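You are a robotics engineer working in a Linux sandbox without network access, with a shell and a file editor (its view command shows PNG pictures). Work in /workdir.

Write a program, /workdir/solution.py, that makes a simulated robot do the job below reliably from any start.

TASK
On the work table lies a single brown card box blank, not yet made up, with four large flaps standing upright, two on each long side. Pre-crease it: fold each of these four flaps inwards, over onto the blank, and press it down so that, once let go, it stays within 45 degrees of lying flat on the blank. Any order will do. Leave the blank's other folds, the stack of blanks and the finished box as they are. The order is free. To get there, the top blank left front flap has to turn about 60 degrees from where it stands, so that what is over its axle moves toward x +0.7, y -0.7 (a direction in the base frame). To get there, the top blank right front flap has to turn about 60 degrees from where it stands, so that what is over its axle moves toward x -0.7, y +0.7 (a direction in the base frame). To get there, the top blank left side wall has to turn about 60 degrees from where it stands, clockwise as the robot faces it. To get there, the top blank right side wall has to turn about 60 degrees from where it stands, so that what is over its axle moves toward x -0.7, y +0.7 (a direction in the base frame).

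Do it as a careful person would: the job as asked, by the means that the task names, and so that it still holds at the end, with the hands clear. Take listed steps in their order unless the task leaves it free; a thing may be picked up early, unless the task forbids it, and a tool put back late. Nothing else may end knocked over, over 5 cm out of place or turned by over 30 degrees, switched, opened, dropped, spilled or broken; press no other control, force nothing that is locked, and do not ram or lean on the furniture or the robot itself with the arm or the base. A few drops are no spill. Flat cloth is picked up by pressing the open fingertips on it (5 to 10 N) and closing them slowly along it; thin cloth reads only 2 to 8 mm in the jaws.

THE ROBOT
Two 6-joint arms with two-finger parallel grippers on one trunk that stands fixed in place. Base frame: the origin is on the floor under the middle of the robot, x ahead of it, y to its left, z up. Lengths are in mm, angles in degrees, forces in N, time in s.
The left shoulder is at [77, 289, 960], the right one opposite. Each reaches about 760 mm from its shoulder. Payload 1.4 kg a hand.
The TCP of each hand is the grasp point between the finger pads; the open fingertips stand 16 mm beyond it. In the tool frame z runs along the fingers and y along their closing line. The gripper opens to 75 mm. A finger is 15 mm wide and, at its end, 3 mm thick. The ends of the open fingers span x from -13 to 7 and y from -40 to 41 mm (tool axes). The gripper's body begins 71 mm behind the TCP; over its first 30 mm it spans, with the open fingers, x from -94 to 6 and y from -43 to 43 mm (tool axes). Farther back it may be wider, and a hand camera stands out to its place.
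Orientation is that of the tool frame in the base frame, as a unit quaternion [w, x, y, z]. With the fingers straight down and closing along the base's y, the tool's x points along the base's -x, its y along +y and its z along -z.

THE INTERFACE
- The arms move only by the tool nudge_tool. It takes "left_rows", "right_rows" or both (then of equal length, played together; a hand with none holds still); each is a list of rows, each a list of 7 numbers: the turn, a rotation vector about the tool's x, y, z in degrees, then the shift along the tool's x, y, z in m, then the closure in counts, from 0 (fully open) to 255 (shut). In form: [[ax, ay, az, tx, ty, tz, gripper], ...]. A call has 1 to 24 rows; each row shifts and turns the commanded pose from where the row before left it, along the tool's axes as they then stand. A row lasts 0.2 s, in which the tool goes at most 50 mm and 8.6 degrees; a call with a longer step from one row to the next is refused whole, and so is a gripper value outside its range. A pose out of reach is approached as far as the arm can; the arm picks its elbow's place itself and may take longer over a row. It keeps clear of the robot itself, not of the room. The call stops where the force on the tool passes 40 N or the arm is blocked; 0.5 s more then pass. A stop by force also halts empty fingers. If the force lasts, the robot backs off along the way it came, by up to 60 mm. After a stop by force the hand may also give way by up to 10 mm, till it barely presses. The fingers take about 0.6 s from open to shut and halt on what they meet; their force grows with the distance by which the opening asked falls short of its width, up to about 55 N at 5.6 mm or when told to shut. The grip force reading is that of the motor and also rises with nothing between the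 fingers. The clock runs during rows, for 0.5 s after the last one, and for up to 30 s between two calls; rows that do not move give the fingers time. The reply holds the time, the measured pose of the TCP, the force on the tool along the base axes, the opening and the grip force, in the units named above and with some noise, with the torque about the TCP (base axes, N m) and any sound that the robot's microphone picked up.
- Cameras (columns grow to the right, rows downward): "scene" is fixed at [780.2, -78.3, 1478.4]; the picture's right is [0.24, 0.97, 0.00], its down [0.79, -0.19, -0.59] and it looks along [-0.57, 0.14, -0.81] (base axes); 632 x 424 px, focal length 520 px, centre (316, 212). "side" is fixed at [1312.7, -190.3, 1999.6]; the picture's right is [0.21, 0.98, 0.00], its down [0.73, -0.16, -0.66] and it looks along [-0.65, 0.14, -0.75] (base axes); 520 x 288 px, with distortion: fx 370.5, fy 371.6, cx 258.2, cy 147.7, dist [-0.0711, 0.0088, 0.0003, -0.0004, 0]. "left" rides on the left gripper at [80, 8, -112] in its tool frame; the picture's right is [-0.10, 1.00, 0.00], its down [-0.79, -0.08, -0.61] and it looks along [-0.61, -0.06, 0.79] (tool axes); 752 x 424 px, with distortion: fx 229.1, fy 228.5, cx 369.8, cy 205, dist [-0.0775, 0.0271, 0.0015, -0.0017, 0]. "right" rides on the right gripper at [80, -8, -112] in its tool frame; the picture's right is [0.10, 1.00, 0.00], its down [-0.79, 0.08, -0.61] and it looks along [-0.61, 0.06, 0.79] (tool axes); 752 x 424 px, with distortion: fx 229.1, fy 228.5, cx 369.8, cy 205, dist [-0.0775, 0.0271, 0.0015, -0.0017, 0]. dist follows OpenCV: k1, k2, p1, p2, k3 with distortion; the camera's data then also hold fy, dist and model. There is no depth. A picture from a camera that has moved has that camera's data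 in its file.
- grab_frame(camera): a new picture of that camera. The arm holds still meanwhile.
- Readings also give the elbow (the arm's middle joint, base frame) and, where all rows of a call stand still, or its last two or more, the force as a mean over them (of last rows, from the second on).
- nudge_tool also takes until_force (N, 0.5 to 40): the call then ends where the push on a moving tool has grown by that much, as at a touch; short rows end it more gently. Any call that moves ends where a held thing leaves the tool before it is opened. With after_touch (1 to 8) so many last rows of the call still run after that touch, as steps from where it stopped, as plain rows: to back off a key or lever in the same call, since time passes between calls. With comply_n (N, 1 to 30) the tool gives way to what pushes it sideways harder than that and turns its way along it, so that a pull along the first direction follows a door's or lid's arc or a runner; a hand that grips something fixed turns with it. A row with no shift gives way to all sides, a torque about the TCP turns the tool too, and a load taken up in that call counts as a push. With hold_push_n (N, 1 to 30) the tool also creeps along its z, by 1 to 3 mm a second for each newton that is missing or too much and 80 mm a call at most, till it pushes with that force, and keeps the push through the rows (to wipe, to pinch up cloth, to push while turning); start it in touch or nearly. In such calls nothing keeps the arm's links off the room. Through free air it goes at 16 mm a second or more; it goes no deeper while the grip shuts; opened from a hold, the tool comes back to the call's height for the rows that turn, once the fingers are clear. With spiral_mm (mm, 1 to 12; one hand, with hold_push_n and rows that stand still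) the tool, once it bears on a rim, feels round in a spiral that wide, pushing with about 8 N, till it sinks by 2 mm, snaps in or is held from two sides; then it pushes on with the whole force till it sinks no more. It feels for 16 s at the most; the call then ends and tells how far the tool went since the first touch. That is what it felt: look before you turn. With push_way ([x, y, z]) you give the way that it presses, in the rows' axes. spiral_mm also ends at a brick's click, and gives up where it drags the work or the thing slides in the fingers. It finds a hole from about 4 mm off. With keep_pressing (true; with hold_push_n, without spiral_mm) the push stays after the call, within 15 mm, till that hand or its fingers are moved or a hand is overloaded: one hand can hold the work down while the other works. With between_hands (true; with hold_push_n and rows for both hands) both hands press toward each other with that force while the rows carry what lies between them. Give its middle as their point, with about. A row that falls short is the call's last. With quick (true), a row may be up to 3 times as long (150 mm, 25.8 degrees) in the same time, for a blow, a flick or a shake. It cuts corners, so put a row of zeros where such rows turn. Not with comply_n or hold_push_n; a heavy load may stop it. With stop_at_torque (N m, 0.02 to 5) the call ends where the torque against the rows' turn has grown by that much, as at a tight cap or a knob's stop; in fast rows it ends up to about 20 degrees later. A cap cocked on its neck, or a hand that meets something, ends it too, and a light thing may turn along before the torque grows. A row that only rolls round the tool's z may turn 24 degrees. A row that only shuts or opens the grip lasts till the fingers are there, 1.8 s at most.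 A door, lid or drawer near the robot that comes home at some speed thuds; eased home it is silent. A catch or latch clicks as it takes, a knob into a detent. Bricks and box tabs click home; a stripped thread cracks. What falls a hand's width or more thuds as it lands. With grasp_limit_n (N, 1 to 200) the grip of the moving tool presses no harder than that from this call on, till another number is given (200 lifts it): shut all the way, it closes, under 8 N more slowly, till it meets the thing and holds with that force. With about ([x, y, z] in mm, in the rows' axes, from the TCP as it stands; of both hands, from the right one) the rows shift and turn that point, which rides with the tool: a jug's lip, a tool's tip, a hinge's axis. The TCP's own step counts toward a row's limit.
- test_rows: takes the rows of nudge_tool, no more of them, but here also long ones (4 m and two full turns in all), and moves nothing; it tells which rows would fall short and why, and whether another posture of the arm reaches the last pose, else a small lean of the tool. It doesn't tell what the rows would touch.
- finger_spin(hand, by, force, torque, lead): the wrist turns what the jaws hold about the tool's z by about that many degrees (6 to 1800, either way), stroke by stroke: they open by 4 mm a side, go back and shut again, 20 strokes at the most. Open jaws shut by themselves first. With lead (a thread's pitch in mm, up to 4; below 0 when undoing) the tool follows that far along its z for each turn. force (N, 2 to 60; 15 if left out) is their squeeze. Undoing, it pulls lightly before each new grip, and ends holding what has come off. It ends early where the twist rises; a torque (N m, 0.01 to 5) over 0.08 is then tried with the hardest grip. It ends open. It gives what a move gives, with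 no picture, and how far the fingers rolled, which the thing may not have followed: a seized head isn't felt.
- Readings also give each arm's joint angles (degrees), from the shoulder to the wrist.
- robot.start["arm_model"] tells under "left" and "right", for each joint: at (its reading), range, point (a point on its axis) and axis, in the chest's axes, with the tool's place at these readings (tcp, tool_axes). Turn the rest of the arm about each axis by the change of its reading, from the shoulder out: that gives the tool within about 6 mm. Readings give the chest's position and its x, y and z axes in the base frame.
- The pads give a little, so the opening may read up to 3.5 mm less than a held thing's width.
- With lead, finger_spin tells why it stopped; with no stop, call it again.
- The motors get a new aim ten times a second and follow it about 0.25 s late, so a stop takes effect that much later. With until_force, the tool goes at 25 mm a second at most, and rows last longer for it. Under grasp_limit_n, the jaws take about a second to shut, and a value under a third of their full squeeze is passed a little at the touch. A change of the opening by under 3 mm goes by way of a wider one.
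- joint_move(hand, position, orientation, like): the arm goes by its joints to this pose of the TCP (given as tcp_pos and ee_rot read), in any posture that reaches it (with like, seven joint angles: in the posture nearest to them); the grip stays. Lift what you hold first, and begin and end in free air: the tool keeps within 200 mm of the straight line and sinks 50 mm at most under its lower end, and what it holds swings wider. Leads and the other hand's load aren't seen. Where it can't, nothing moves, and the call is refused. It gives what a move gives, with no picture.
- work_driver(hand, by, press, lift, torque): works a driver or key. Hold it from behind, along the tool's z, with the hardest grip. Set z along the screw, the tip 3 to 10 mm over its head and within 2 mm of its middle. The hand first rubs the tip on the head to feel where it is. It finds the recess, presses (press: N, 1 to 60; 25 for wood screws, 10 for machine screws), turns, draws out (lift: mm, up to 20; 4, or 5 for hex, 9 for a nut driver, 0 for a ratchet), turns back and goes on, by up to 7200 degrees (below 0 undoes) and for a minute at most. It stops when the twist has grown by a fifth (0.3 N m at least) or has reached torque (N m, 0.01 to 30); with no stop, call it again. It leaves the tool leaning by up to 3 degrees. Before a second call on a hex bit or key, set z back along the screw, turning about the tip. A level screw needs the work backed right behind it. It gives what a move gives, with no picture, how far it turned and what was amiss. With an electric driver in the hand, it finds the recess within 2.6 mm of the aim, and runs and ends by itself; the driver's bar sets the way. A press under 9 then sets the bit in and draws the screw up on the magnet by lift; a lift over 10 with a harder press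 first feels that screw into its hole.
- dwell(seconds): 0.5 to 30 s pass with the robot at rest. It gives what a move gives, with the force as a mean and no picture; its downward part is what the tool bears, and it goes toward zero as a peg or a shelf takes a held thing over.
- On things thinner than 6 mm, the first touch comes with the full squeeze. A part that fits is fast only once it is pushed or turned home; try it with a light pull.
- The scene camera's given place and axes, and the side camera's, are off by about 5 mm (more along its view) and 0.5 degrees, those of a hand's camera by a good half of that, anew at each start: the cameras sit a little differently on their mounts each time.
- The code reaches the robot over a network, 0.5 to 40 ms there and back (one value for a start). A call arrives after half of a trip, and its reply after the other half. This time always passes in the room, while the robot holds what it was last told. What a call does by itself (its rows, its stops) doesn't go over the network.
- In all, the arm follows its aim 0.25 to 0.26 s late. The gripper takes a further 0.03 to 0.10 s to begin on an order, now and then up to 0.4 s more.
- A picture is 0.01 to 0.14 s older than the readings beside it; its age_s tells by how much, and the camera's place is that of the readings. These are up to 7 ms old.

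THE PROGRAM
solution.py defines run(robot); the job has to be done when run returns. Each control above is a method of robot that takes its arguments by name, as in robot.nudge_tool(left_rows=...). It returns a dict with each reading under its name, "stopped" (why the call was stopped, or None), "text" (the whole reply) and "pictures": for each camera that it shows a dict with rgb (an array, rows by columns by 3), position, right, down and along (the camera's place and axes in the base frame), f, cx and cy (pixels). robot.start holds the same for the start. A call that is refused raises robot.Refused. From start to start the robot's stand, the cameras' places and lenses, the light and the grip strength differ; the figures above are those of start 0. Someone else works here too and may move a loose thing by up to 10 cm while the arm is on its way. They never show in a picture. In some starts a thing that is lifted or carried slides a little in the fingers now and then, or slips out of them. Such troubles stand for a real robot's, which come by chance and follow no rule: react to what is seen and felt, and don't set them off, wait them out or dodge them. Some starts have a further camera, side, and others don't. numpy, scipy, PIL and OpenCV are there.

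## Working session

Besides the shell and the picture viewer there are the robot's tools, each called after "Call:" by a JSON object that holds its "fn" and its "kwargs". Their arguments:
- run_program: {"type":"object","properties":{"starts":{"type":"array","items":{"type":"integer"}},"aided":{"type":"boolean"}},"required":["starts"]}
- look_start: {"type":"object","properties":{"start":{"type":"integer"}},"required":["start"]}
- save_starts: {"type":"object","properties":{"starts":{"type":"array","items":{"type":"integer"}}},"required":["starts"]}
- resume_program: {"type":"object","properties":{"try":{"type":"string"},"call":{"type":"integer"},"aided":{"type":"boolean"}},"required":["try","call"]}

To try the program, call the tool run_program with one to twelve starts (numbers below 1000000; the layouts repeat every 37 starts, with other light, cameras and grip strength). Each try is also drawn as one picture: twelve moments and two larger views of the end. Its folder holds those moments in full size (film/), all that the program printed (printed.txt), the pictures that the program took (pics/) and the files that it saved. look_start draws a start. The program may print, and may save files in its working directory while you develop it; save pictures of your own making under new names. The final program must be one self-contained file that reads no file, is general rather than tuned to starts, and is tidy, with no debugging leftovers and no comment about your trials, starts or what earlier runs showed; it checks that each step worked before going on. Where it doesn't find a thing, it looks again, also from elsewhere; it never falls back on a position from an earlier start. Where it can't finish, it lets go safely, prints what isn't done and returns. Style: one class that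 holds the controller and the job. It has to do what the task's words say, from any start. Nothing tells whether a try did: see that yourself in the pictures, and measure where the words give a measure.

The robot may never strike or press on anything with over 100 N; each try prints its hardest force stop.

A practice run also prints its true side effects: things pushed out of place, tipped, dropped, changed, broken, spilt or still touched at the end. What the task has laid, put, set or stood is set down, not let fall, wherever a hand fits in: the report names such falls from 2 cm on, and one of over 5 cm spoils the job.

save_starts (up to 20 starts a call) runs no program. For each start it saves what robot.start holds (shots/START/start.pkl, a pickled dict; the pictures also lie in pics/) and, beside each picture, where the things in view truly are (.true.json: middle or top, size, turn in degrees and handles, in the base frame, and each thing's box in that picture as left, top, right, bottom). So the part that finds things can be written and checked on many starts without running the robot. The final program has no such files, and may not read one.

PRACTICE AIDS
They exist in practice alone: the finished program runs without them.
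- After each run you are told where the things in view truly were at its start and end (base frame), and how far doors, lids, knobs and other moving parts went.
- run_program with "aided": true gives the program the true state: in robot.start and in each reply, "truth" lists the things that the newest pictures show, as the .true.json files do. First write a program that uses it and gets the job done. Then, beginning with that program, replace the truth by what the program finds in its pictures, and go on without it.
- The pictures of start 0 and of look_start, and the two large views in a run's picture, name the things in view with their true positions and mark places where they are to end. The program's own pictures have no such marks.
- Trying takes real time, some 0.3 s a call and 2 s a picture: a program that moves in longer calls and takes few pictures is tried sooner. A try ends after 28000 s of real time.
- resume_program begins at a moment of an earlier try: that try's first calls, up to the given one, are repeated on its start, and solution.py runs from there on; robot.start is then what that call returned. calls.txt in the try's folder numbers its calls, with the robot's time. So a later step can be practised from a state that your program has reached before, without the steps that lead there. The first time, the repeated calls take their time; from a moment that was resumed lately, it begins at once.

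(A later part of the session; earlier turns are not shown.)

```bash
cd /workdir; ls; ls runs | tail -20; for d in runs/015_start*; do echo == $d; cat $d/printed.txt | cut -c1-220 | head -120; done
```

```text
dev
pics
runs
shots
solution.py
start0
010_start105
011_start0
011_start1
011_start12
011_start3
011_start8
012_start12
012_start20
012_start3
012_start4
013_start0
013_start1
013_start12
014_start11
014_start13
014_start6
014_start9
015_start1
015_start12
015_start9
== runs/015_start1
LOOK 0 True [447. 114. 760.  45.] sc 83/1.00 ri 102/0.94 le 97/0.96 si 163/0.98 [1. 2. 2.] [-0. -7. -0.] [100. 100. 100. 100.] 0 | true [445. 120. 760.  45.] [100. 100. 100. 100.]
SURVEY True [100. 100. 100. 100.] set()
SPOIL {'left': array([ 10., -10.,  10.]), 'right': array([-10.,  10.,  10.])} {'left': 6, 'right': 6}
 mv 8 l [-100.  115.  140.] lag 1 Fz 2 r [ -99. -115.  145.] lag 5 Fz 2 [445. 120. 760.  45.] [100. 100. 100. 100.]
LOOK 1 True [448. 116. 759.  45.] sc 83/1.00 ri 102/0.94 le 119/0.94 si 127/0.97 [-0. -3.  7.] [ 3.  3. -6.] [100. 100. 100. 100.] 0 | true [445. 120. 760.  45.] [100. 100. 100. 100.]
 mv 14 l [-101.  110.   61.] lag 3 Fz 2 r [ -98. -111.   28.] lag 6 Fz 3 [445. 120. 760.  45.] [100. 100. 100. 100.]
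 mv 15 l [-100.  110.   58.] lag 3 Fz 3 r [ -99. -110.   22.] lag 6 Fz 2 [445. 120. 760.  45.] [100. 100. 100. 100.]
LOOK 2 True [448. 116. 760.  45.] sc 76/1.00 ri 124/0.98 le 89/0.78 si 135/0.97 [-0. -3.  7.] [ 3.  2. -7.] [100. 100. 100. 100.] 0 | true [445. 120. 760.  45.] [100. 100. 100. 100.]
 mv 20 l [-90. 102.  66.] lag 2 Fz -1 r [-115.  -80.   22.] lag 5 Fz -3 [439. 127. 760.  43.] [100. 102. 100. 100.]
 mv 24 l [-89.  28.  16.] lag 6 Fz 2 r [-115.  -79.   21.] lag 5 Fz -2 [439. 127. 760.  43.] [170. 103. 100. 100.]
 mv 25 l [-89.  29.   9.] lag 5 Fz 2 r [-115.  -79.   22.] lag 5 Fz -2 [439. 127. 760.  43.] [176. 103. 100. 100.]
 mv 26 l [-89.  27.   8.] lag 9 Fz 4 r [-115.  -79.   22.] lag 5 Fz -1 [440. 126. 760.  43.] [176. 106. 100. 100.]
 mv 27 l [-88.  25.   8.] lag 14 Fz 8 r [-115.  -79.   22.] lag 5 Fz -3 [443. 125. 760.  43.] [176. 113. 100. 100.]
 mv 30 l [-88.  24.   8.] lag 15 Fz 8 r [-109.  -99.   67.] lag 6 Fz 2 [443. 125. 760.  43.] [176. 100. 100. 100.]
 mv 34 l [-88.  24.   8.] lag 15 Fz 9 r [-111.  -31.   12.] lag 5 Fz 2 [443. 124. 760.  43.] [176. 169. 100. 100.]
 mv 35 l [-88.  24.   8.] lag 15 Fz 7 r [-112.  -30.    7.] lag 5 Fz 2 [443. 124. 760.  43.] [176. 173. 100. 100.]
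 mv 36 l [-88.  24.   9.] lag 15 Fz 8 r [-111.  -31.    5.] lag 8 Fz 2 [443. 124. 760.  43.] [176. 176. 100. 100.]
 mv 37 l [-88.  24.   9.] lag 15 Fz 7 r [-107.  -32.    4.] lag 13 Fz 3 [443. 124. 760.  43.] [176. 176. 100. 100.]
 mv 38 l [-88.  24.   9.] lag 15 Fz 7 r [-102.  -32.    3.] lag 19 Fz 6 [443. 124. 760.  43.] [176. 176. 100. 100.]
 mv 41 l [-101.  117.  136.] lag 5 Fz -2 r [-102. -114.  130.] lag 10 Fz -3 [443. 124. 760.  43.] [169. 170. 100. 100.]
LOOK 3 True [446. 119. 760.  43.] sc 95/0.99 ri 108/0.98 le 144/0.94 si 125/0.95 [-1. -3.  6.] [ 3.  3. -7.] [170. 170. 100. 100.] 2 | true [443. 124. 760.  43.] [169. 170. 100. 100.]
SURVEY True [170. 170. 100. 100.] set()
SPOIL {'left': array([-10.,  10.,  10.]), 'right': array([-10., -10., -10.])} {'left': 6, 'right': 6}
 mv 49 l [-20. 108.  62.] lag 5 Fz 3 r [ -18. -110.   31.] lag 10 Fz -0 [443. 124. 760.  43.] [169. 170. 100. 100.]
 mv 50 l [-20. 111.  57.] lag 4 Fz 1 r [ -20. -109.   21.] lag 9 Fz 2 [443. 124. 760.  43.] [169. 170. 100. 100.]
LOOK 4 True [447. 120. 759.  43.] sc 64/1.00 ri 94/0.99 le 135/0.86 si 121/0.98 [-2.  1.  7.] [  5.   1. -10.] [170. 170. 100. 100.] 0 | true [443. 124. 760.  43.] [169. 170. 100. 100.]
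 mv 54 l [-29. 119.  64.] lag 2 Fz -1 r [ -30. -103.   12.] lag 9 Fz 2 [443. 124. 760.  43.] [169. 170. 100. 100.]
 mv 57 l [-30.  47.  14.] lag 6 Fz 3 r [ -30. -102.   11.] lag 8 Fz 2 [448. 121. 760.  44.] [169. 169. 156. 102.]
 mv 58 l [-30.  46.  10.] lag 7 Fz 2 r [ -30. -102.   11.] lag 8 Fz 2 [448. 121. 760.  44.] [169. 169. 168. 101.]
 mv 59 l [-30.  46.   6.] lag 8 Fz 5 r [ -30. -102.   11.] lag 8 Fz 2 [448. 121. 760.  44.] [169. 169. 176. 102.]
 mv 60 l [-30.  45.   5.] lag 12 Fz 8 r [ -30. -102.   11.] lag 8 Fz 2 [448. 121. 760.  44.] [170. 169. 176. 105.]
 mv 63 l [-30.  45.   5.] lag 13 Fz 8 r [ -29. -122.   46.] lag 7 Fz 2 [449. 120. 760.  44.] [170. 170. 176. 100.]
 mv 67 l [-29.  44.   5.] lag 13 Fz 8 r [-19. -53.   6.] lag 24 Fz 4 [449. 120. 760.  44.] [170. 170. 176. 176.]
 mv 68 l [-29.  44.   5.] lag 13 Fz 8 r [-16. -53.   5.] lag 30 Fz 6 [449. 120. 760.  44.] [170. 170. 176. 176.]
 mv 72 l [-100.  117.  139.] lag 3 Fz -2 r [ -98. -114.  135.] lag 5 Fz -3 [449. 120. 760.  44.] [170. 169. 169. 169.]
LOOK 5 True [452. 116. 759.  44.] sc 88/0.99 ri 110/0.99 le 148/0.97 si 122/0.95 [-1. -3.  7.] [ 3.  2. -7.] [170. 170. 170. 170.] 2 | true [449. 120. 760.  44.] [170. 169. 169. 169.]
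SURVEY True [170. 170. 168. 170.] set()
 mv 79 l [-82. 149. 228.] lag 4 Fz -3 r [-237.   21.  154.] lag 2 Fz -0 [449. 120. 760.  44.] [170. 169. 169. 169.]
Done: the left front flap stays 10 degrees off flat.
Done: the right front flap stays 10 degrees off flat.
Done: the left side wall stays 12 degrees off flat.
Done: the right side wall stays 10 degrees off flat.














































































== runs/015_start12
LOOK 0 True [520.  50. 764.  45.] sc 139/0.99 ri 111/0.97 le 124/0.90 si 100/0.99 [-5.  5. -2.] [-3.  4. -0.] [100. 100. 100. 100.] 0 | true [516.  50. 760.  45.] [100. 100. 100. 100.]
SURVEY True [100. 100. 100. 100.] set()
SPOIL {'left': array([ 10., -10., -10.]), 'right': array([-10., -10., -10.])} {'left': 6, 'right': 6}
 mv 8 l [-99. 115. 138.] lag 2 Fz 0 r [-102. -113.  142.] lag 3 Fz 1 [516.  50. 760.  45.] [100. 100. 100. 100.]
LOOK 1 True [521.  51. 762.  45.] sc 89/0.69 ri 111/0.96 le 118/0.94 si 100/0.99 [-2. 12. -9.] [-6. -4.  5.] [100. 100. 100. 100.] 0 | true [516.  50. 760.  45.] [100. 100. 100. 100.]
 mv 15 l [-101.  108.   63.] lag 5 Fz 2 r [ -98. -112.   28.] lag 6 Fz 3 [516.  50. 760.  45.] [100. 100. 100. 100.]
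 mv 15 l [-100.  109.   57.] lag 5 Fz 2 r [-100. -110.   21.] lag 5 Fz -0 [516.  50. 760.  45.] [100. 100. 100. 100.]
LOOK 2 True [521.  50. 762.  45.] sc 130/0.99 ri 113/0.93 le 98/0.78 si 100/0.99 [ -1.  13. -11.] [-6. -4.  3.] [100. 100. 100. 100.] 0 | true [516.  50. 760.  45.] [100. 100. 100. 100.]
 mv 20 l [-91. 106.  45.] lag 4 Fz 2 r [-112.  -99.    3.] lag 5 Fz -1 [516.  50. 760.  45.] [100. 100. 100. 100.]
 mv 24 l [-87.  27.   6.] lag 18 Fz 7 r [-112.  -99.    3.] lag 5 Fz -2 [520.  47. 760.  46.] [176. 103. 100. 100.]
 mv 25 l [-87.  24.   6.] lag 23 Fz 9 r [-112.  -99.    3.] lag 5 Fz -2 [520.  46. 760.  46.] [176. 104. 100. 100.]
 mv 28 l [-85.  21.   5.] lag 24 Fz 8 r [-110. -120.   49.] lag 6 Fz 3 [523.  45. 760.  46.] [176. 100. 100. 100.]
 mv 32 l [-85.  21.   5.] lag 24 Fz 8 r [-107.  -50.    5.] lag 18 Fz 5 [523.  45. 760.  46.] [176. 176. 100. 100.]
 mv 33 l [-85.  21.   5.] lag 24 Fz 7 r [-105.  -50.    4.] lag 22 Fz 7 [523.  45. 760.  46.] [176. 176. 100. 100.]
 mv 36 l [-99. 111. 139.] lag 4 Fz -1 r [-100. -113.  138.] lag 3 Fz -2 [520.  44. 760.  46.] [169. 169. 100. 100.]
LOOK 3 True [524.  44. 762.  46.] sc 97/0.74 ri 112/0.97 le 143/0.93 si 92/1.00 [ -2.  12. -10.] [-5. -3.  4.] [170. 170. 100. 100.] 2 | true [520.  44. 760.  46.] [169. 169. 100. 100.]
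SURVEY True [170. 170. 100. 100.] set()
SPOIL {'left': array([-10., -10.,  10.]), 'right': array([-10.,  10.,  10.])} {'left': 6, 'right': 6}
 mv 43 l [-22. 109.  62.] lag 5 Fz 3 r [ -18. -112.   30.] lag 8 Fz 2 [520.  44. 760.  46.] [169. 169. 100. 100.]
 mv 44 l [-20. 110.  59.] lag 6 Fz 2 r [ -21. -110.   21.] lag 7 Fz 1 [520.  44. 760.  46.] [169. 169. 100. 100.]
LOOK 4 True [524.  45. 762.  46.] sc 98/0.72 ri 80/0.90 le 138/0.85 si 92/1.00 [ -4.  10. -11.] [-5. -0.  5.] [170. 170. 100. 100.] 0 | true [520.  44. 760.  46.] [169. 169. 100. 100.]
 mv 50 l [-30. 103.  63.] lag 2 Fz -1 r [-33. -77.  18.] lag 8 Fz -2 [512.  53. 760.  43.] [170. 169. 100. 102.]
 mv 54 l [-30.  32.  12.] lag 5 Fz 1 r [-33. -76.  18.] lag 8 Fz -2 [512.  53. 760.  43.] [169. 169. 172. 102.]
 mv 55 l [-30.  31.   8.] lag 6 Fz 3 r [-33. -76.  18.] lag 8 Fz -3 [512.  53. 760.  43.] [170. 169. 176. 102.]
 mv 56 l [-29.  28.   8.] lag 11 Fz 5 r [-33. -76.  18.] lag 8 Fz -2 [513.  52. 760.  43.] [169. 169. 176. 106.]
 mv 57 l [-28.  25.   8.] lag 17 Fz 4 r [-33. -76.  19.] lag 8 Fz -1 [514.  52. 760.  43.] [169. 169. 176. 109.]
 mv 58 l [-27.  22.   7.] lag 22 Fz 7 r [-33. -76.  19.] lag 8 Fz -2 [514.  52. 760.  43.] [169. 169. 176. 110.]
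 mv 61 l [-26.  22.   7.] lag 22 Fz 6 r [-28. -97.  69.] lag 7 Fz 1 [515.  52. 760.  44.] [169. 169. 176. 100.]
 mv 65 l [-26.  21.   8.] lag 23 Fz 7 r [-29. -29.  15.] lag 8 Fz 2 [515.  52. 760.  44.] [170. 170. 176. 167.]
 mv 66 l [-26.  21.   8.] lag 23 Fz 6 r [-29. -29.   9.] lag 8 Fz 2 [515.  51. 760.  44.] [170. 170. 176. 173.]
 mv 66 l [-26.  21.   8.] lag 23 Fz 7 r [-28. -29.   7.] lag 10 Fz 3 [515.  51. 760.  44.] [170. 170. 176. 176.]
 mv 68 l [-26.  21.   7.] lag 23 Fz 7 r [-26. -30.   6.] lag 15 Fz 5 [515.  51. 760.  44.] [170. 170. 176. 176.]
 mv 68 l [-26.  21.   7.] lag 23 Fz 7 r [-25. -29.   6.] lag 20 Fz 6 [515.  51. 760.  44.] [170. 170. 176. 176.]
 mv 72 l [-101.  112.  138.] lag 4 Fz -3 r [-102. -112.  128.] lag 13 Fz -3 [513.  53. 760.  43.] [170. 169. 170. 170.]
LOOK 5 True [518.  54. 763.  43.] sc 108/0.82 ri 110/0.98 le 136/0.99 si 79/1.00 [-3. 13. -9.] [-6. -4.  4.] [170. 170. 170. 170.] 2 | true [513.  53. 760.  43.] [170. 169. 170. 170.]
SURVEY True [170. 168. 170. 168.] set()
 mv 80 l [-104.  203.  220.] lag 2 Fz -2 r [-257.   12.  189.] lag 4 Fz 1 [513.  53. 760.  43.] [170. 169. 170. 170.]
Done: the left front flap stays 10 degrees off flat.
Done: the right front flap stays 12 degrees off flat.
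Done: the left side wall stays 10 degrees off flat.
Done: the right side wall stays 12 degrees off flat.















































































== runs/015_start9
LOOK 0 True [517.  45. 762.  45.] sc 131/0.99 ri 104/0.97 le 110/0.84 si 122/0.98 [-1.  5. -1.] [-3.  6. -1.] [100. 100. 100. 100.] 0 | true [516.  49. 760.  45.] [100. 100. 100. 100.]
SURVEY True [100. 100. 100. 100.] set()
SPOIL {'left': array([-10.,  10.,  10.]), 'right': array([-10., -10., -10.])} {'left': 6, 'right': 6}
 mv 8 l [-98. 116. 139.] lag 2 Fz -0 r [-100. -114.  142.] lag 2 Fz 1 [516.  49. 760.  45.] [100. 100. 100. 100.]
LOOK 1 True [518.  45. 763.  45.] sc 116/0.99 ri 110/0.96 le 128/0.93 si 122/0.98 [ 1.  8. -3.] [-4.  4.  2.] [100. 100. 100. 100.] 0 | true [516.  49. 760.  45.] [100. 100. 100. 100.]
 mv 15 l [-101.  109.   62.] lag 4 Fz 3 r [ -97. -112.   27.] lag 6 Fz 2 [516.  49. 760.  45.] [100. 100. 100. 100.]
 mv 15 l [-100.  110.   58.] lag 5 Fz 2 r [-101. -109.   21.] lag 5 Fz 1 [516.  49. 760.  45.] [100. 100. 100. 100.]
LOOK 2 True [518.  45. 762.  45.] sc 131/0.99 ri 104/0.84 le 102/0.84 si 108/0.97 [ 1.  8. -3.] [-3.  4.  0.] [100. 100. 100. 100.] 0 | true [516.  49. 760.  45.] [100. 100. 100. 100.]
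 mv 20 l [-108.  119.   62.] lag 2 Fz -1 r [-112. -100.    6.] lag 2 Fz 0 [516.  49. 760.  45.] [100. 100. 100. 100.]
 mv 24 l [-110.   50.   14.] lag 5 Fz 2 r [-112. -100.    6.] lag 2 Fz -0 [520.  47. 760.  46.] [159. 101. 100. 100.]
 mv 25 l [-110.   49.    9.] lag 6 Fz 2 r [-112. -100.    6.] lag 2 Fz -1 [520.  47. 760.  46.] [172. 101. 100. 100.]
 mv 26 l [-110.   48.    8.] lag 10 Fz 3 r [-112. -100.    6.] lag 2 Fz -0 [520.  47. 760.  46.] [176. 101. 100. 100.]
 mv 26 l [-109.   46.    8.] lag 15 Fz 7 r [-112. -100.    6.] lag 2 Fz 0 [520.  47. 760.  46.] [176. 102. 100. 100.]
 mv 30 l [-109.   46.    8.] lag 15 Fz 5 r [-110. -119.   49.] lag 6 Fz 2 [520.  47. 760.  46.] [176. 100. 100. 100.]
 mv 34 l [-109.   46.    8.] lag 15 Fz 6 r [-104.  -51.    9.] lag 21 Fz 6 [520.  47. 760.  46.] [176. 176. 100. 100.]
 mv 34 l [-109.   46.    8.] lag 15 Fz 6 r [-103.  -51.    8.] lag 26 Fz 7 [520.  47. 760.  46.] [176. 176. 100. 100.]
 mv 38 l [-100.  113.  138.] lag 3 Fz -1 r [-101. -113.  135.] lag 5 Fz -1 [518.  46. 760.  46.] [169. 169. 100. 100.]
LOOK 3 True [520.  41. 762.  46.] sc 129/0.99 ri 110/0.96 le 151/0.94 si 120/0.99 [ 2.  9. -3.] [-4.  5.  1.] [170. 170. 100. 100.] 2 | true [518.  46. 760.  46.] [169. 169. 100. 100.]
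SURVEY True [170. 170. 100. 100.] set()
SPOIL {'left': array([-10.,  10., -10.]), 'right': array([-10., -10., -10.])} {'left': 6, 'right': 6}
 mv 46 l [-21. 109.  63.] lag 5 Fz 2 r [ -18. -111.   30.] lag 8 Fz 2 [518.  46. 760.  46.] [169. 169. 100. 100.]
 mv 47 l [-20. 110.  57.] lag 5 Fz 2 r [ -20. -111.   21.] lag 8 Fz 0 [518.  46. 760.  46.] [169. 169. 100. 100.]
LOOK 4 True [519.  42. 762.  46.] sc 126/0.98 ri 81/0.94 le 147/0.91 si 93/0.98 [ 0.  8. -4.] [-4.  7.  2.] [170. 170. 100. 100.] 0 | true [518.  46. 760.  46.] [169. 169. 100. 100.]
 mv 51 l [-30. 124.  41.] lag 3 Fz -0 r [ -29. -106.    6.] lag 9 Fz -0 [518.  46. 760.  46.] [169. 169. 100. 100.]
 mv 55 l [-28.  49.   6.] lag 18 Fz 7 r [ -30. -104.    6.] lag 7 Fz -0 [525.  42. 760.  47.] [169. 170. 176. 103.]
 mv 56 l [-27.  47.   6.] lag 23 Fz 10 r [ -30. -104.    6.] lag 7 Fz -1 [525.  42. 760.  47.] [169. 170. 176. 103.]
 mv 59 l [-26.  41.   6.] lag 25 Fz 8 r [ -30. -119.   49.] lag 9 Fz 0 [530.  39. 760.  47.] [170. 169. 176. 100.]
 mv 63 l [-25.  41.   6.] lag 25 Fz 8 r [-25. -52.   9.] lag 25 Fz 5 [530.  38. 760.  47.] [170. 169. 176. 176.]
 mv 64 l [-25.  41.   6.] lag 25 Fz 9 r [-23. -52.   9.] lag 30 Fz 6 [530.  39. 760.  47.] [170. 169. 176. 176.]
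 mv 68 l [-100.  114.  138.] lag 2 Fz -1 r [-101. -112.  128.] lag 13 Fz -2 [527.  39. 760.  46.] [170. 169. 169. 170.]
LOOK 5 True [528.  34. 763.  46.] sc 119/0.98 ri 127/0.99 le 155/0.97 si 104/0.98 [ 0.  8. -3.] [-4.  5.  2.] [170. 170. 170. 170.] 2 | true [527.  39. 760.  46.] [170. 169. 169. 170.]
SURVEY True [171. 168. 170. 168.] set()
 mv 75 l [-85. 226. 209.] lag 2 Fz -1 r [-288.   31.  203.] lag 3 Fz 3 [527.  39. 760.  46.] [170. 169. 169. 170.]
Done: the left front flap stays 9 degrees off flat.
Done: the right front flap stays 12 degrees off flat.
Done: the left side wall stays 10 degrees off flat.
Done: the right side wall stays 12 degrees off flat.
```

```bash
cd /workdir/dev; cat mk.sh; cat p0_head.py p4_job.py
```

```text
cd /workdir/dev; cat p0_head.py p1_vision.py p2_angle.py p3_arm.py p4_job.py > V.py; cat V.py $@ > ../solution.py
"""Pre-crease a box blank: fold its four large flaps inwards and press them down.

The blank lies loose and would slide, so the hands work on two opposite flaps together:
one fingertip backs the foot of its flap while the other hand folds, and that hand then
keeps the blank pressed down while the second flap is folded. A model of the blank is
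fitted to the pictures to find it, to learn where each fingertip truly is, and to
measure the flaps afterwards.

Blank frame: origin in the middle of the box's bottom, u from the front wall
toward the lid, v toward the left flaps, z up. Lengths in mm, angles in degrees.
"""
import itertools

import cv2
import numpy as np
from scipy import ndimage
from scipy.spatial import KDTree
from scipy.spatial.transform import Rotation

SIDE = {"left": 1, "right": -1}

# The blank. Flat panels: (from u, to u, half width). Flaps: (from u, to u, v of the fold, length).
FLAT_PANELS = [(-139, -57, 85), (-57, 57, 85.5), (57, 141, 85), (141, 257, 89), (257, 291, 87.3)]
LARGE_FLAPS = {"front flap": (-139, -58, 85, 83), "side wall": (-56, 56, 85.5, 81)}
SMALL_FLAPS = [(58, 139, 85, 34), (143, 253, 89, 32), (259, 290, 87.3, 34)]
SMALL_FLAP_ANGLE = {"left": 36, "right": 29}
UPRIGHT, CREASED = 100.0, 170.0     # flap angles: 0 is spread out, 180 flat on the blank
CREASED_ENOUGH = 155.0              # the task asks for 135; a flap that was pressed stays well above this
TABLE_HEIGHT = 760.0
HEADING = 45.0                      # of the u axis, as the task's fold directions give it

# The shut hand in tool axes: its fingertip, and balls (x, y, z, radius) that fill the rest.
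SHUT = 255
TIP = np.array([-3.0, 0.0, 16.0])
HAND_BALLS = np.array(
    [(x, y, -65, 12) for x in (-4, -84) for y in (-20, 20)]
    + [(x, y, -88, 15) for x in (-20, -70) for y in (-32, 32)]
    + [(-44, 0, z, 36) for z in (-125, -165, -205)]
    + [(35, 0, -125, 12), (88, 0, -122, 24)], float)

# The left fingertip's way in the blank frame; the right one mirrors it.
HOVER = (-100, 115, 140)
PUSH_AT = {"front flap": -100, "side wall": -20}                        # u
BESIDE = 110                                                            # v, clear of an upright flap
ABOVE = 105                                                             # z, clear of an upright flap
BACKSTOP, LIFTED = (90, 22), (58, 50)                                   # (v, z)
STROKE = [(80, 58), (64, 53), (50, 42), (42, 27), (40, 13), (40, 3)]    # (v, z)
PRESS_FORCE = 5.0                   # N

# Other places for the left hand to look from: fingertip in the base frame, forward lean.
LOOKOUTS = [((320, 300, 990), 15), ((390, 150, 1000), 25)]
ROUNDS = 8



# ---------------------------------------------------------------- controller and job

class Creaser:
    """Moves both hands together and creases the flaps pair by pair.

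    A goal maps each hand to (fingertip, tool axes) in the base frame, as its arm reads them.
    """

    def __init__(self, robot):
        self.robot = robot
        self.readings = robot.start
        chest = np.array(robot.start["chest position"])
        self.chains = {hand: arm_chain(robot.start["arm_model"][hand], chest) for hand in SIDE}
        self.home = self.hands()
        self.aim = self.hands()                                 # the goal last commanded
        self.offset = {hand: np.zeros(3) for hand in SIDE}      # fingertip as read, less its true place
        self.pose = None                                        # of the blank
        self.leans = None                                       # tool axes for the pair of flaps in hand
        self.angles = {(hand, flap): UPRIGHT for flap in LARGE_FLAPS for hand in SIDE}
        self.pushed = set()                                     # flaps that a hand has pushed
        self.unseen = set()                                     # those of them not measured since

    # ---- moving

    def hands(self):
        """Both hands as the arms read them."""
        result = {}
        for hand in SIDE:
            w, x, y, z = self.readings[f"{hand}_ee_rot"]
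            tool = Rotation.from_quat([x, y, z, w]).as_matrix()
            result[hand] = (np.array(self.readings[f"{hand}_tcp_pos"]) + tool @ TIP, tool)
        return result

    def near(self, goal, slack):
        """Whether the fingertips are within slack of a goal, and the tools turned as in it."""
        return all(np.linalg.norm(tip - goal[hand][0]) < slack
                   and Rotation.from_matrix(tool.T @ goal[hand][1]).magnitude() < np.radians(10)
                   for hand, (tip, tool) in self.hands().items())

    def fell_short(self):
        """The hands whose arm could not follow the last rows."""
        return [hand for hand in SIDE if f"{hand} hand out of reach" in self.readings["text"]]

    def move(self, goals, step, slack=40):
        """Go straight from goal to goal, step mm a row; whether the hands arrived."""
        rows = {hand: [] for hand in SIDE}
        for goal in goals:
            ways = {hand: goal[hand][0] - self.aim[hand][0] for hand in SIDE}
            spins = {hand: Rotation.from_matrix(self.aim[hand][1].T @ goal[hand][1]).as_rotvec(degrees=True)
                     for hand in SIDE}
            count = 1 + int(max(max(np.linalg.norm(ways[hand]) / step, np.linalg.norm(spins[hand]) / 5)
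                                for hand in SIDE))
            for hand in SIDE:
                tool, spin = self.aim[hand][1], spins[hand] / count
                for _ in range(count):
                    shift = tool.T @ ways[hand] / count + TIP - turn(spin) @ TIP
                    rows[hand].append([*spin.tolist(), *(shift / 1000).tolist(), SHUT])
                    tool = tool @ turn(spin)
            self.aim = goal
        for first in range(0, len(rows["left"]), 24):
            self.readings = self.robot.nudge_tool(left_rows=rows["left"][first:first + 24],
                                                  right_rows=rows["right"][first:first + 24])
            if self.readings["stopped"] or self.fell_short():
                break
        else:
            if self.near(self.aim, slack):
                return True
        self.aim = self.hands()
        return False

    def travel(self, goal):
        """Go through free air to a goal, by the joints if the straight way fails."""
        if self.move([goal], 18) or self.move([goal], 10):
            return True
        for hand, (tip, tool) in goal.items():
            x, y, z, w = Rotation.from_matrix(tool).as_quat().tolist()
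            try:
                self.readings = self.robot.joint_move(hand=hand, position=(tip - tool @ TIP).tolist(),
                                                      orientation=[w, x, y, z])
            except self.robot.Refused:
                continue
        self.aim = self.hands()
        return self.near(goal, 40)

    def shifted(self, shifts):
        """The present aim with some hands shifted."""
        return {hand: (tip + shifts.get(hand, 0), tool) for hand, (tip, tool) in self.aim.items()}

    def trailing(self):
        """By how much each fingertip trails its aim; the soft arms do so the more, the farther they reach."""
        return {hand: self.aim[hand][0] - tip for hand, (tip, _) in self.hands().items()}

    def above_flaps(self):
        return all(tip[2] > TABLE_HEIGHT + ABOVE for tip, _ in self.hands().values())

    def rise(self):
        """Lift the hands straight up; whether they are above the flaps."""
        for _ in range(2):
            if not self.above_flaps():
                self.move([{hand: (np.r_[tip[:2], max(tip[2], TABLE_HEIGHT + HOVER[2])], tool)
                            for hand, (tip, tool) in self.aim.items()}], 10)
        return self.above_flaps()

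    def over_blank(self, places, lead=None):
        """The present aim with some hands taken to places in the blank frame, and led by so much."""
        heading = turn([0, 0, self.pose[3]])
        return self.aim | {hand: (to_base(self.pose, mirrored(hand, place)) + self.offset[hand]
                                  + (lead[hand] if lead else 0), heading @ self.leans[hand])
                           for hand, place in places.items()}

    # ---- looking

    def look(self, pictures=None):
        """Find the blank and the fingertips' offsets; the views that show it, none if it was not found."""
        if pictures is None:
            pictures = {camera: self.robot.grab_frame(camera=camera)["pictures"][camera]
                        for camera in self.robot.start["pictures"]}
        hands = self.hands()
        views = [make_view(camera, picture, hands[camera][0] if camera in SIDE else None)
                 for camera, picture in pictures.items()]
        pose, good = locate(views, self.angles)
        if sum(view["matched"] for view in good if view["share"] > 0.8) < 80:
            return []
        self.pose = pose
        self.offset.update({view["camera"]: view["error"][3:] for view in good if view["on_hand"]})
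        return good

    def survey(self, pictures=None):
        """Find the blank and measure the pushed flaps, from other places too if need be; whether it was found."""
        lookouts = [{hand: (mirrored(hand, place), turn([0, 180 - lean, 0])) for hand in SIDE}
                    for place, lean in LOOKOUTS]
        found = False
        while True:
            views = self.look(pictures)
            if views:
                found = True
                measured = measure_flaps(views, self.pose, self.angles, sorted(self.pushed))
                self.angles.update(measured)
                self.unseen -= set(measured)
            if (found and not self.unseen) or not lookouts:
                return found
            self.travel(lookouts.pop(0))
            pictures = None

    # ---- the job

    def creased(self, hand, flap):
        return (hand, flap) not in self.unseen and self.angles[hand, flap] >= CREASED_ENOUGH

    def press(self, hand):
        """Push a fingertip down till it sinks no more and bears on the flap; whether it does."""
        for _ in range(5):
            height = self.hands()[hand][0][2]
            if not self.move([self.shifted({hand: [0, 0, -5]})] * 2, 6, 70):
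                return False
            if height - self.hands()[hand][0][2] < 2.5 and self.readings[f"{hand}_contact_force"][2] > PRESS_FORCE:
                return True
        return height - self.hands()[hand][0][2] < 2.5

    def fold(self, hand, flap, lead):
        """Fold one flap and keep it pressed down; whether the fingertip came to bear on it."""
        self.pushed.add((hand, flap))
        self.unseen.add((hand, flap))
        if not self.move([self.over_blank({hand: (PUSH_AT[flap], v, z)}, lead) for v, z in STROKE], 8, 70):
            return False
        self.angles[hand, flap] = CREASED
        return self.press(hand)

    def crease(self, flap):
        """Fold and press one pair of opposite flaps; what went wrong, or None."""
        hover = dict.fromkeys(SIDE, HOVER)
        if not self.near(self.over_blank(hover), 25):
            if not self.travel(self.over_blank(hover)):
                return "the hands did not get over the blank"
            if not self.look() or not self.near(self.over_blank(hover), 45):
                return "the blank is no longer under the hands"

        # The flap that stands more upright is the better backstop, so it comes second.
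        first, second = sorted(SIDE, key=lambda hand: -self.angles[hand, flap])
        u, length = PUSH_AT[flap], LARGE_FLAPS[flap][3]
        v = {hand: BESIDE + max(0, length * np.cos(np.radians(self.angles[hand, flap]))) for hand in SIDE}
        above, level, low = ({hand: (u, v[hand], z) for hand in SIDE} for z in (ABOVE, STROKE[0][1], BACKSTOP[1]))
        ready = {first: level[first], second: low[second]}
        if not (self.move([self.over_blank(above), self.over_blank(ready)], 12)
                and self.move([self.shifted(self.trailing())], 8)):
            return "the hands did not get down beside the flaps"
        if not self.look() or not self.near(self.over_blank(ready), 22):
            return "the flaps are no longer between the hands"

        lead = self.trailing()
        if not self.move([self.over_blank(ready | {second: (u, *BACKSTOP)}, lead)], 8):
            return f"the {second} hand did not get to the foot of its flap"
        if not self.fold(first, flap, lead):
            return f"the {first} hand did not get its flap down"
        if not self.move([self.over_blank({second: way[second]}, lead) for way in (low, above, level)], 12, 70):
            return f"the {second} hand did not get up to fold"
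        if not self.fold(second, flap, lead):
            return f"the {second} hand did not get its flap down"
        if not self.move([self.over_blank(dict.fromkeys(SIDE, (u, *LIFTED))), self.over_blank(hover)], 12):
            return "the hands did not get back up"
        return None

    def crease_all(self):
        """Crease pair after pair till all four flaps are seen to stay down; why it gave up, or None."""
        found = self.survey(self.robot.start["pictures"])
        shunned = {hand: [] for hand in SIDE}
        for rounds_left in range(ROUNDS, -1, -1):
            undone = [flap for hand, flap in self.angles if not self.creased(hand, flap)]
            if not undone:
                return None
            if not found:
                return "the blank could not be found in the pictures"
            if not rounds_left:
                return f"the {undone[0]}s were not both seen to stay down"
            self.leans = choose_leans(self.chains, self.pose, undone[0], shunned)
            if self.leans is None:
                return "the blank lies out of reach"
            trouble = self.crease(undone[0])
            if trouble:
                print(f"At the {undone[0]}s {trouble}; looking again.")
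                for hand in self.fell_short():
                    shunned[hand].append(self.leans[hand][:, 2])
            if not self.rise():
                return "the hands could not be lifted"
            found = self.survey()

    def run(self):
        trouble = self.crease_all()
        if trouble:
            print(f"Gave up: {trouble}.")
        if not (self.rise() and self.travel(self.home)):
            print("The hands did not get back to their first place.")
        for (hand, flap), angle in self.angles.items():
            if self.creased(hand, flap):
                print(f"Done: the {hand} {flap} stays {180 - angle:.0f} degrees off flat.")
            elif (hand, flap) in self.unseen:
                print(f"NOT confirmed: the {hand} {flap} was pushed but could not be measured.")
            else:
                print(f"NOT done: the {hand} {flap} stands about {180 - angle:.0f} degrees off flat.")


def run(robot):
    Creaser(robot).run()
```

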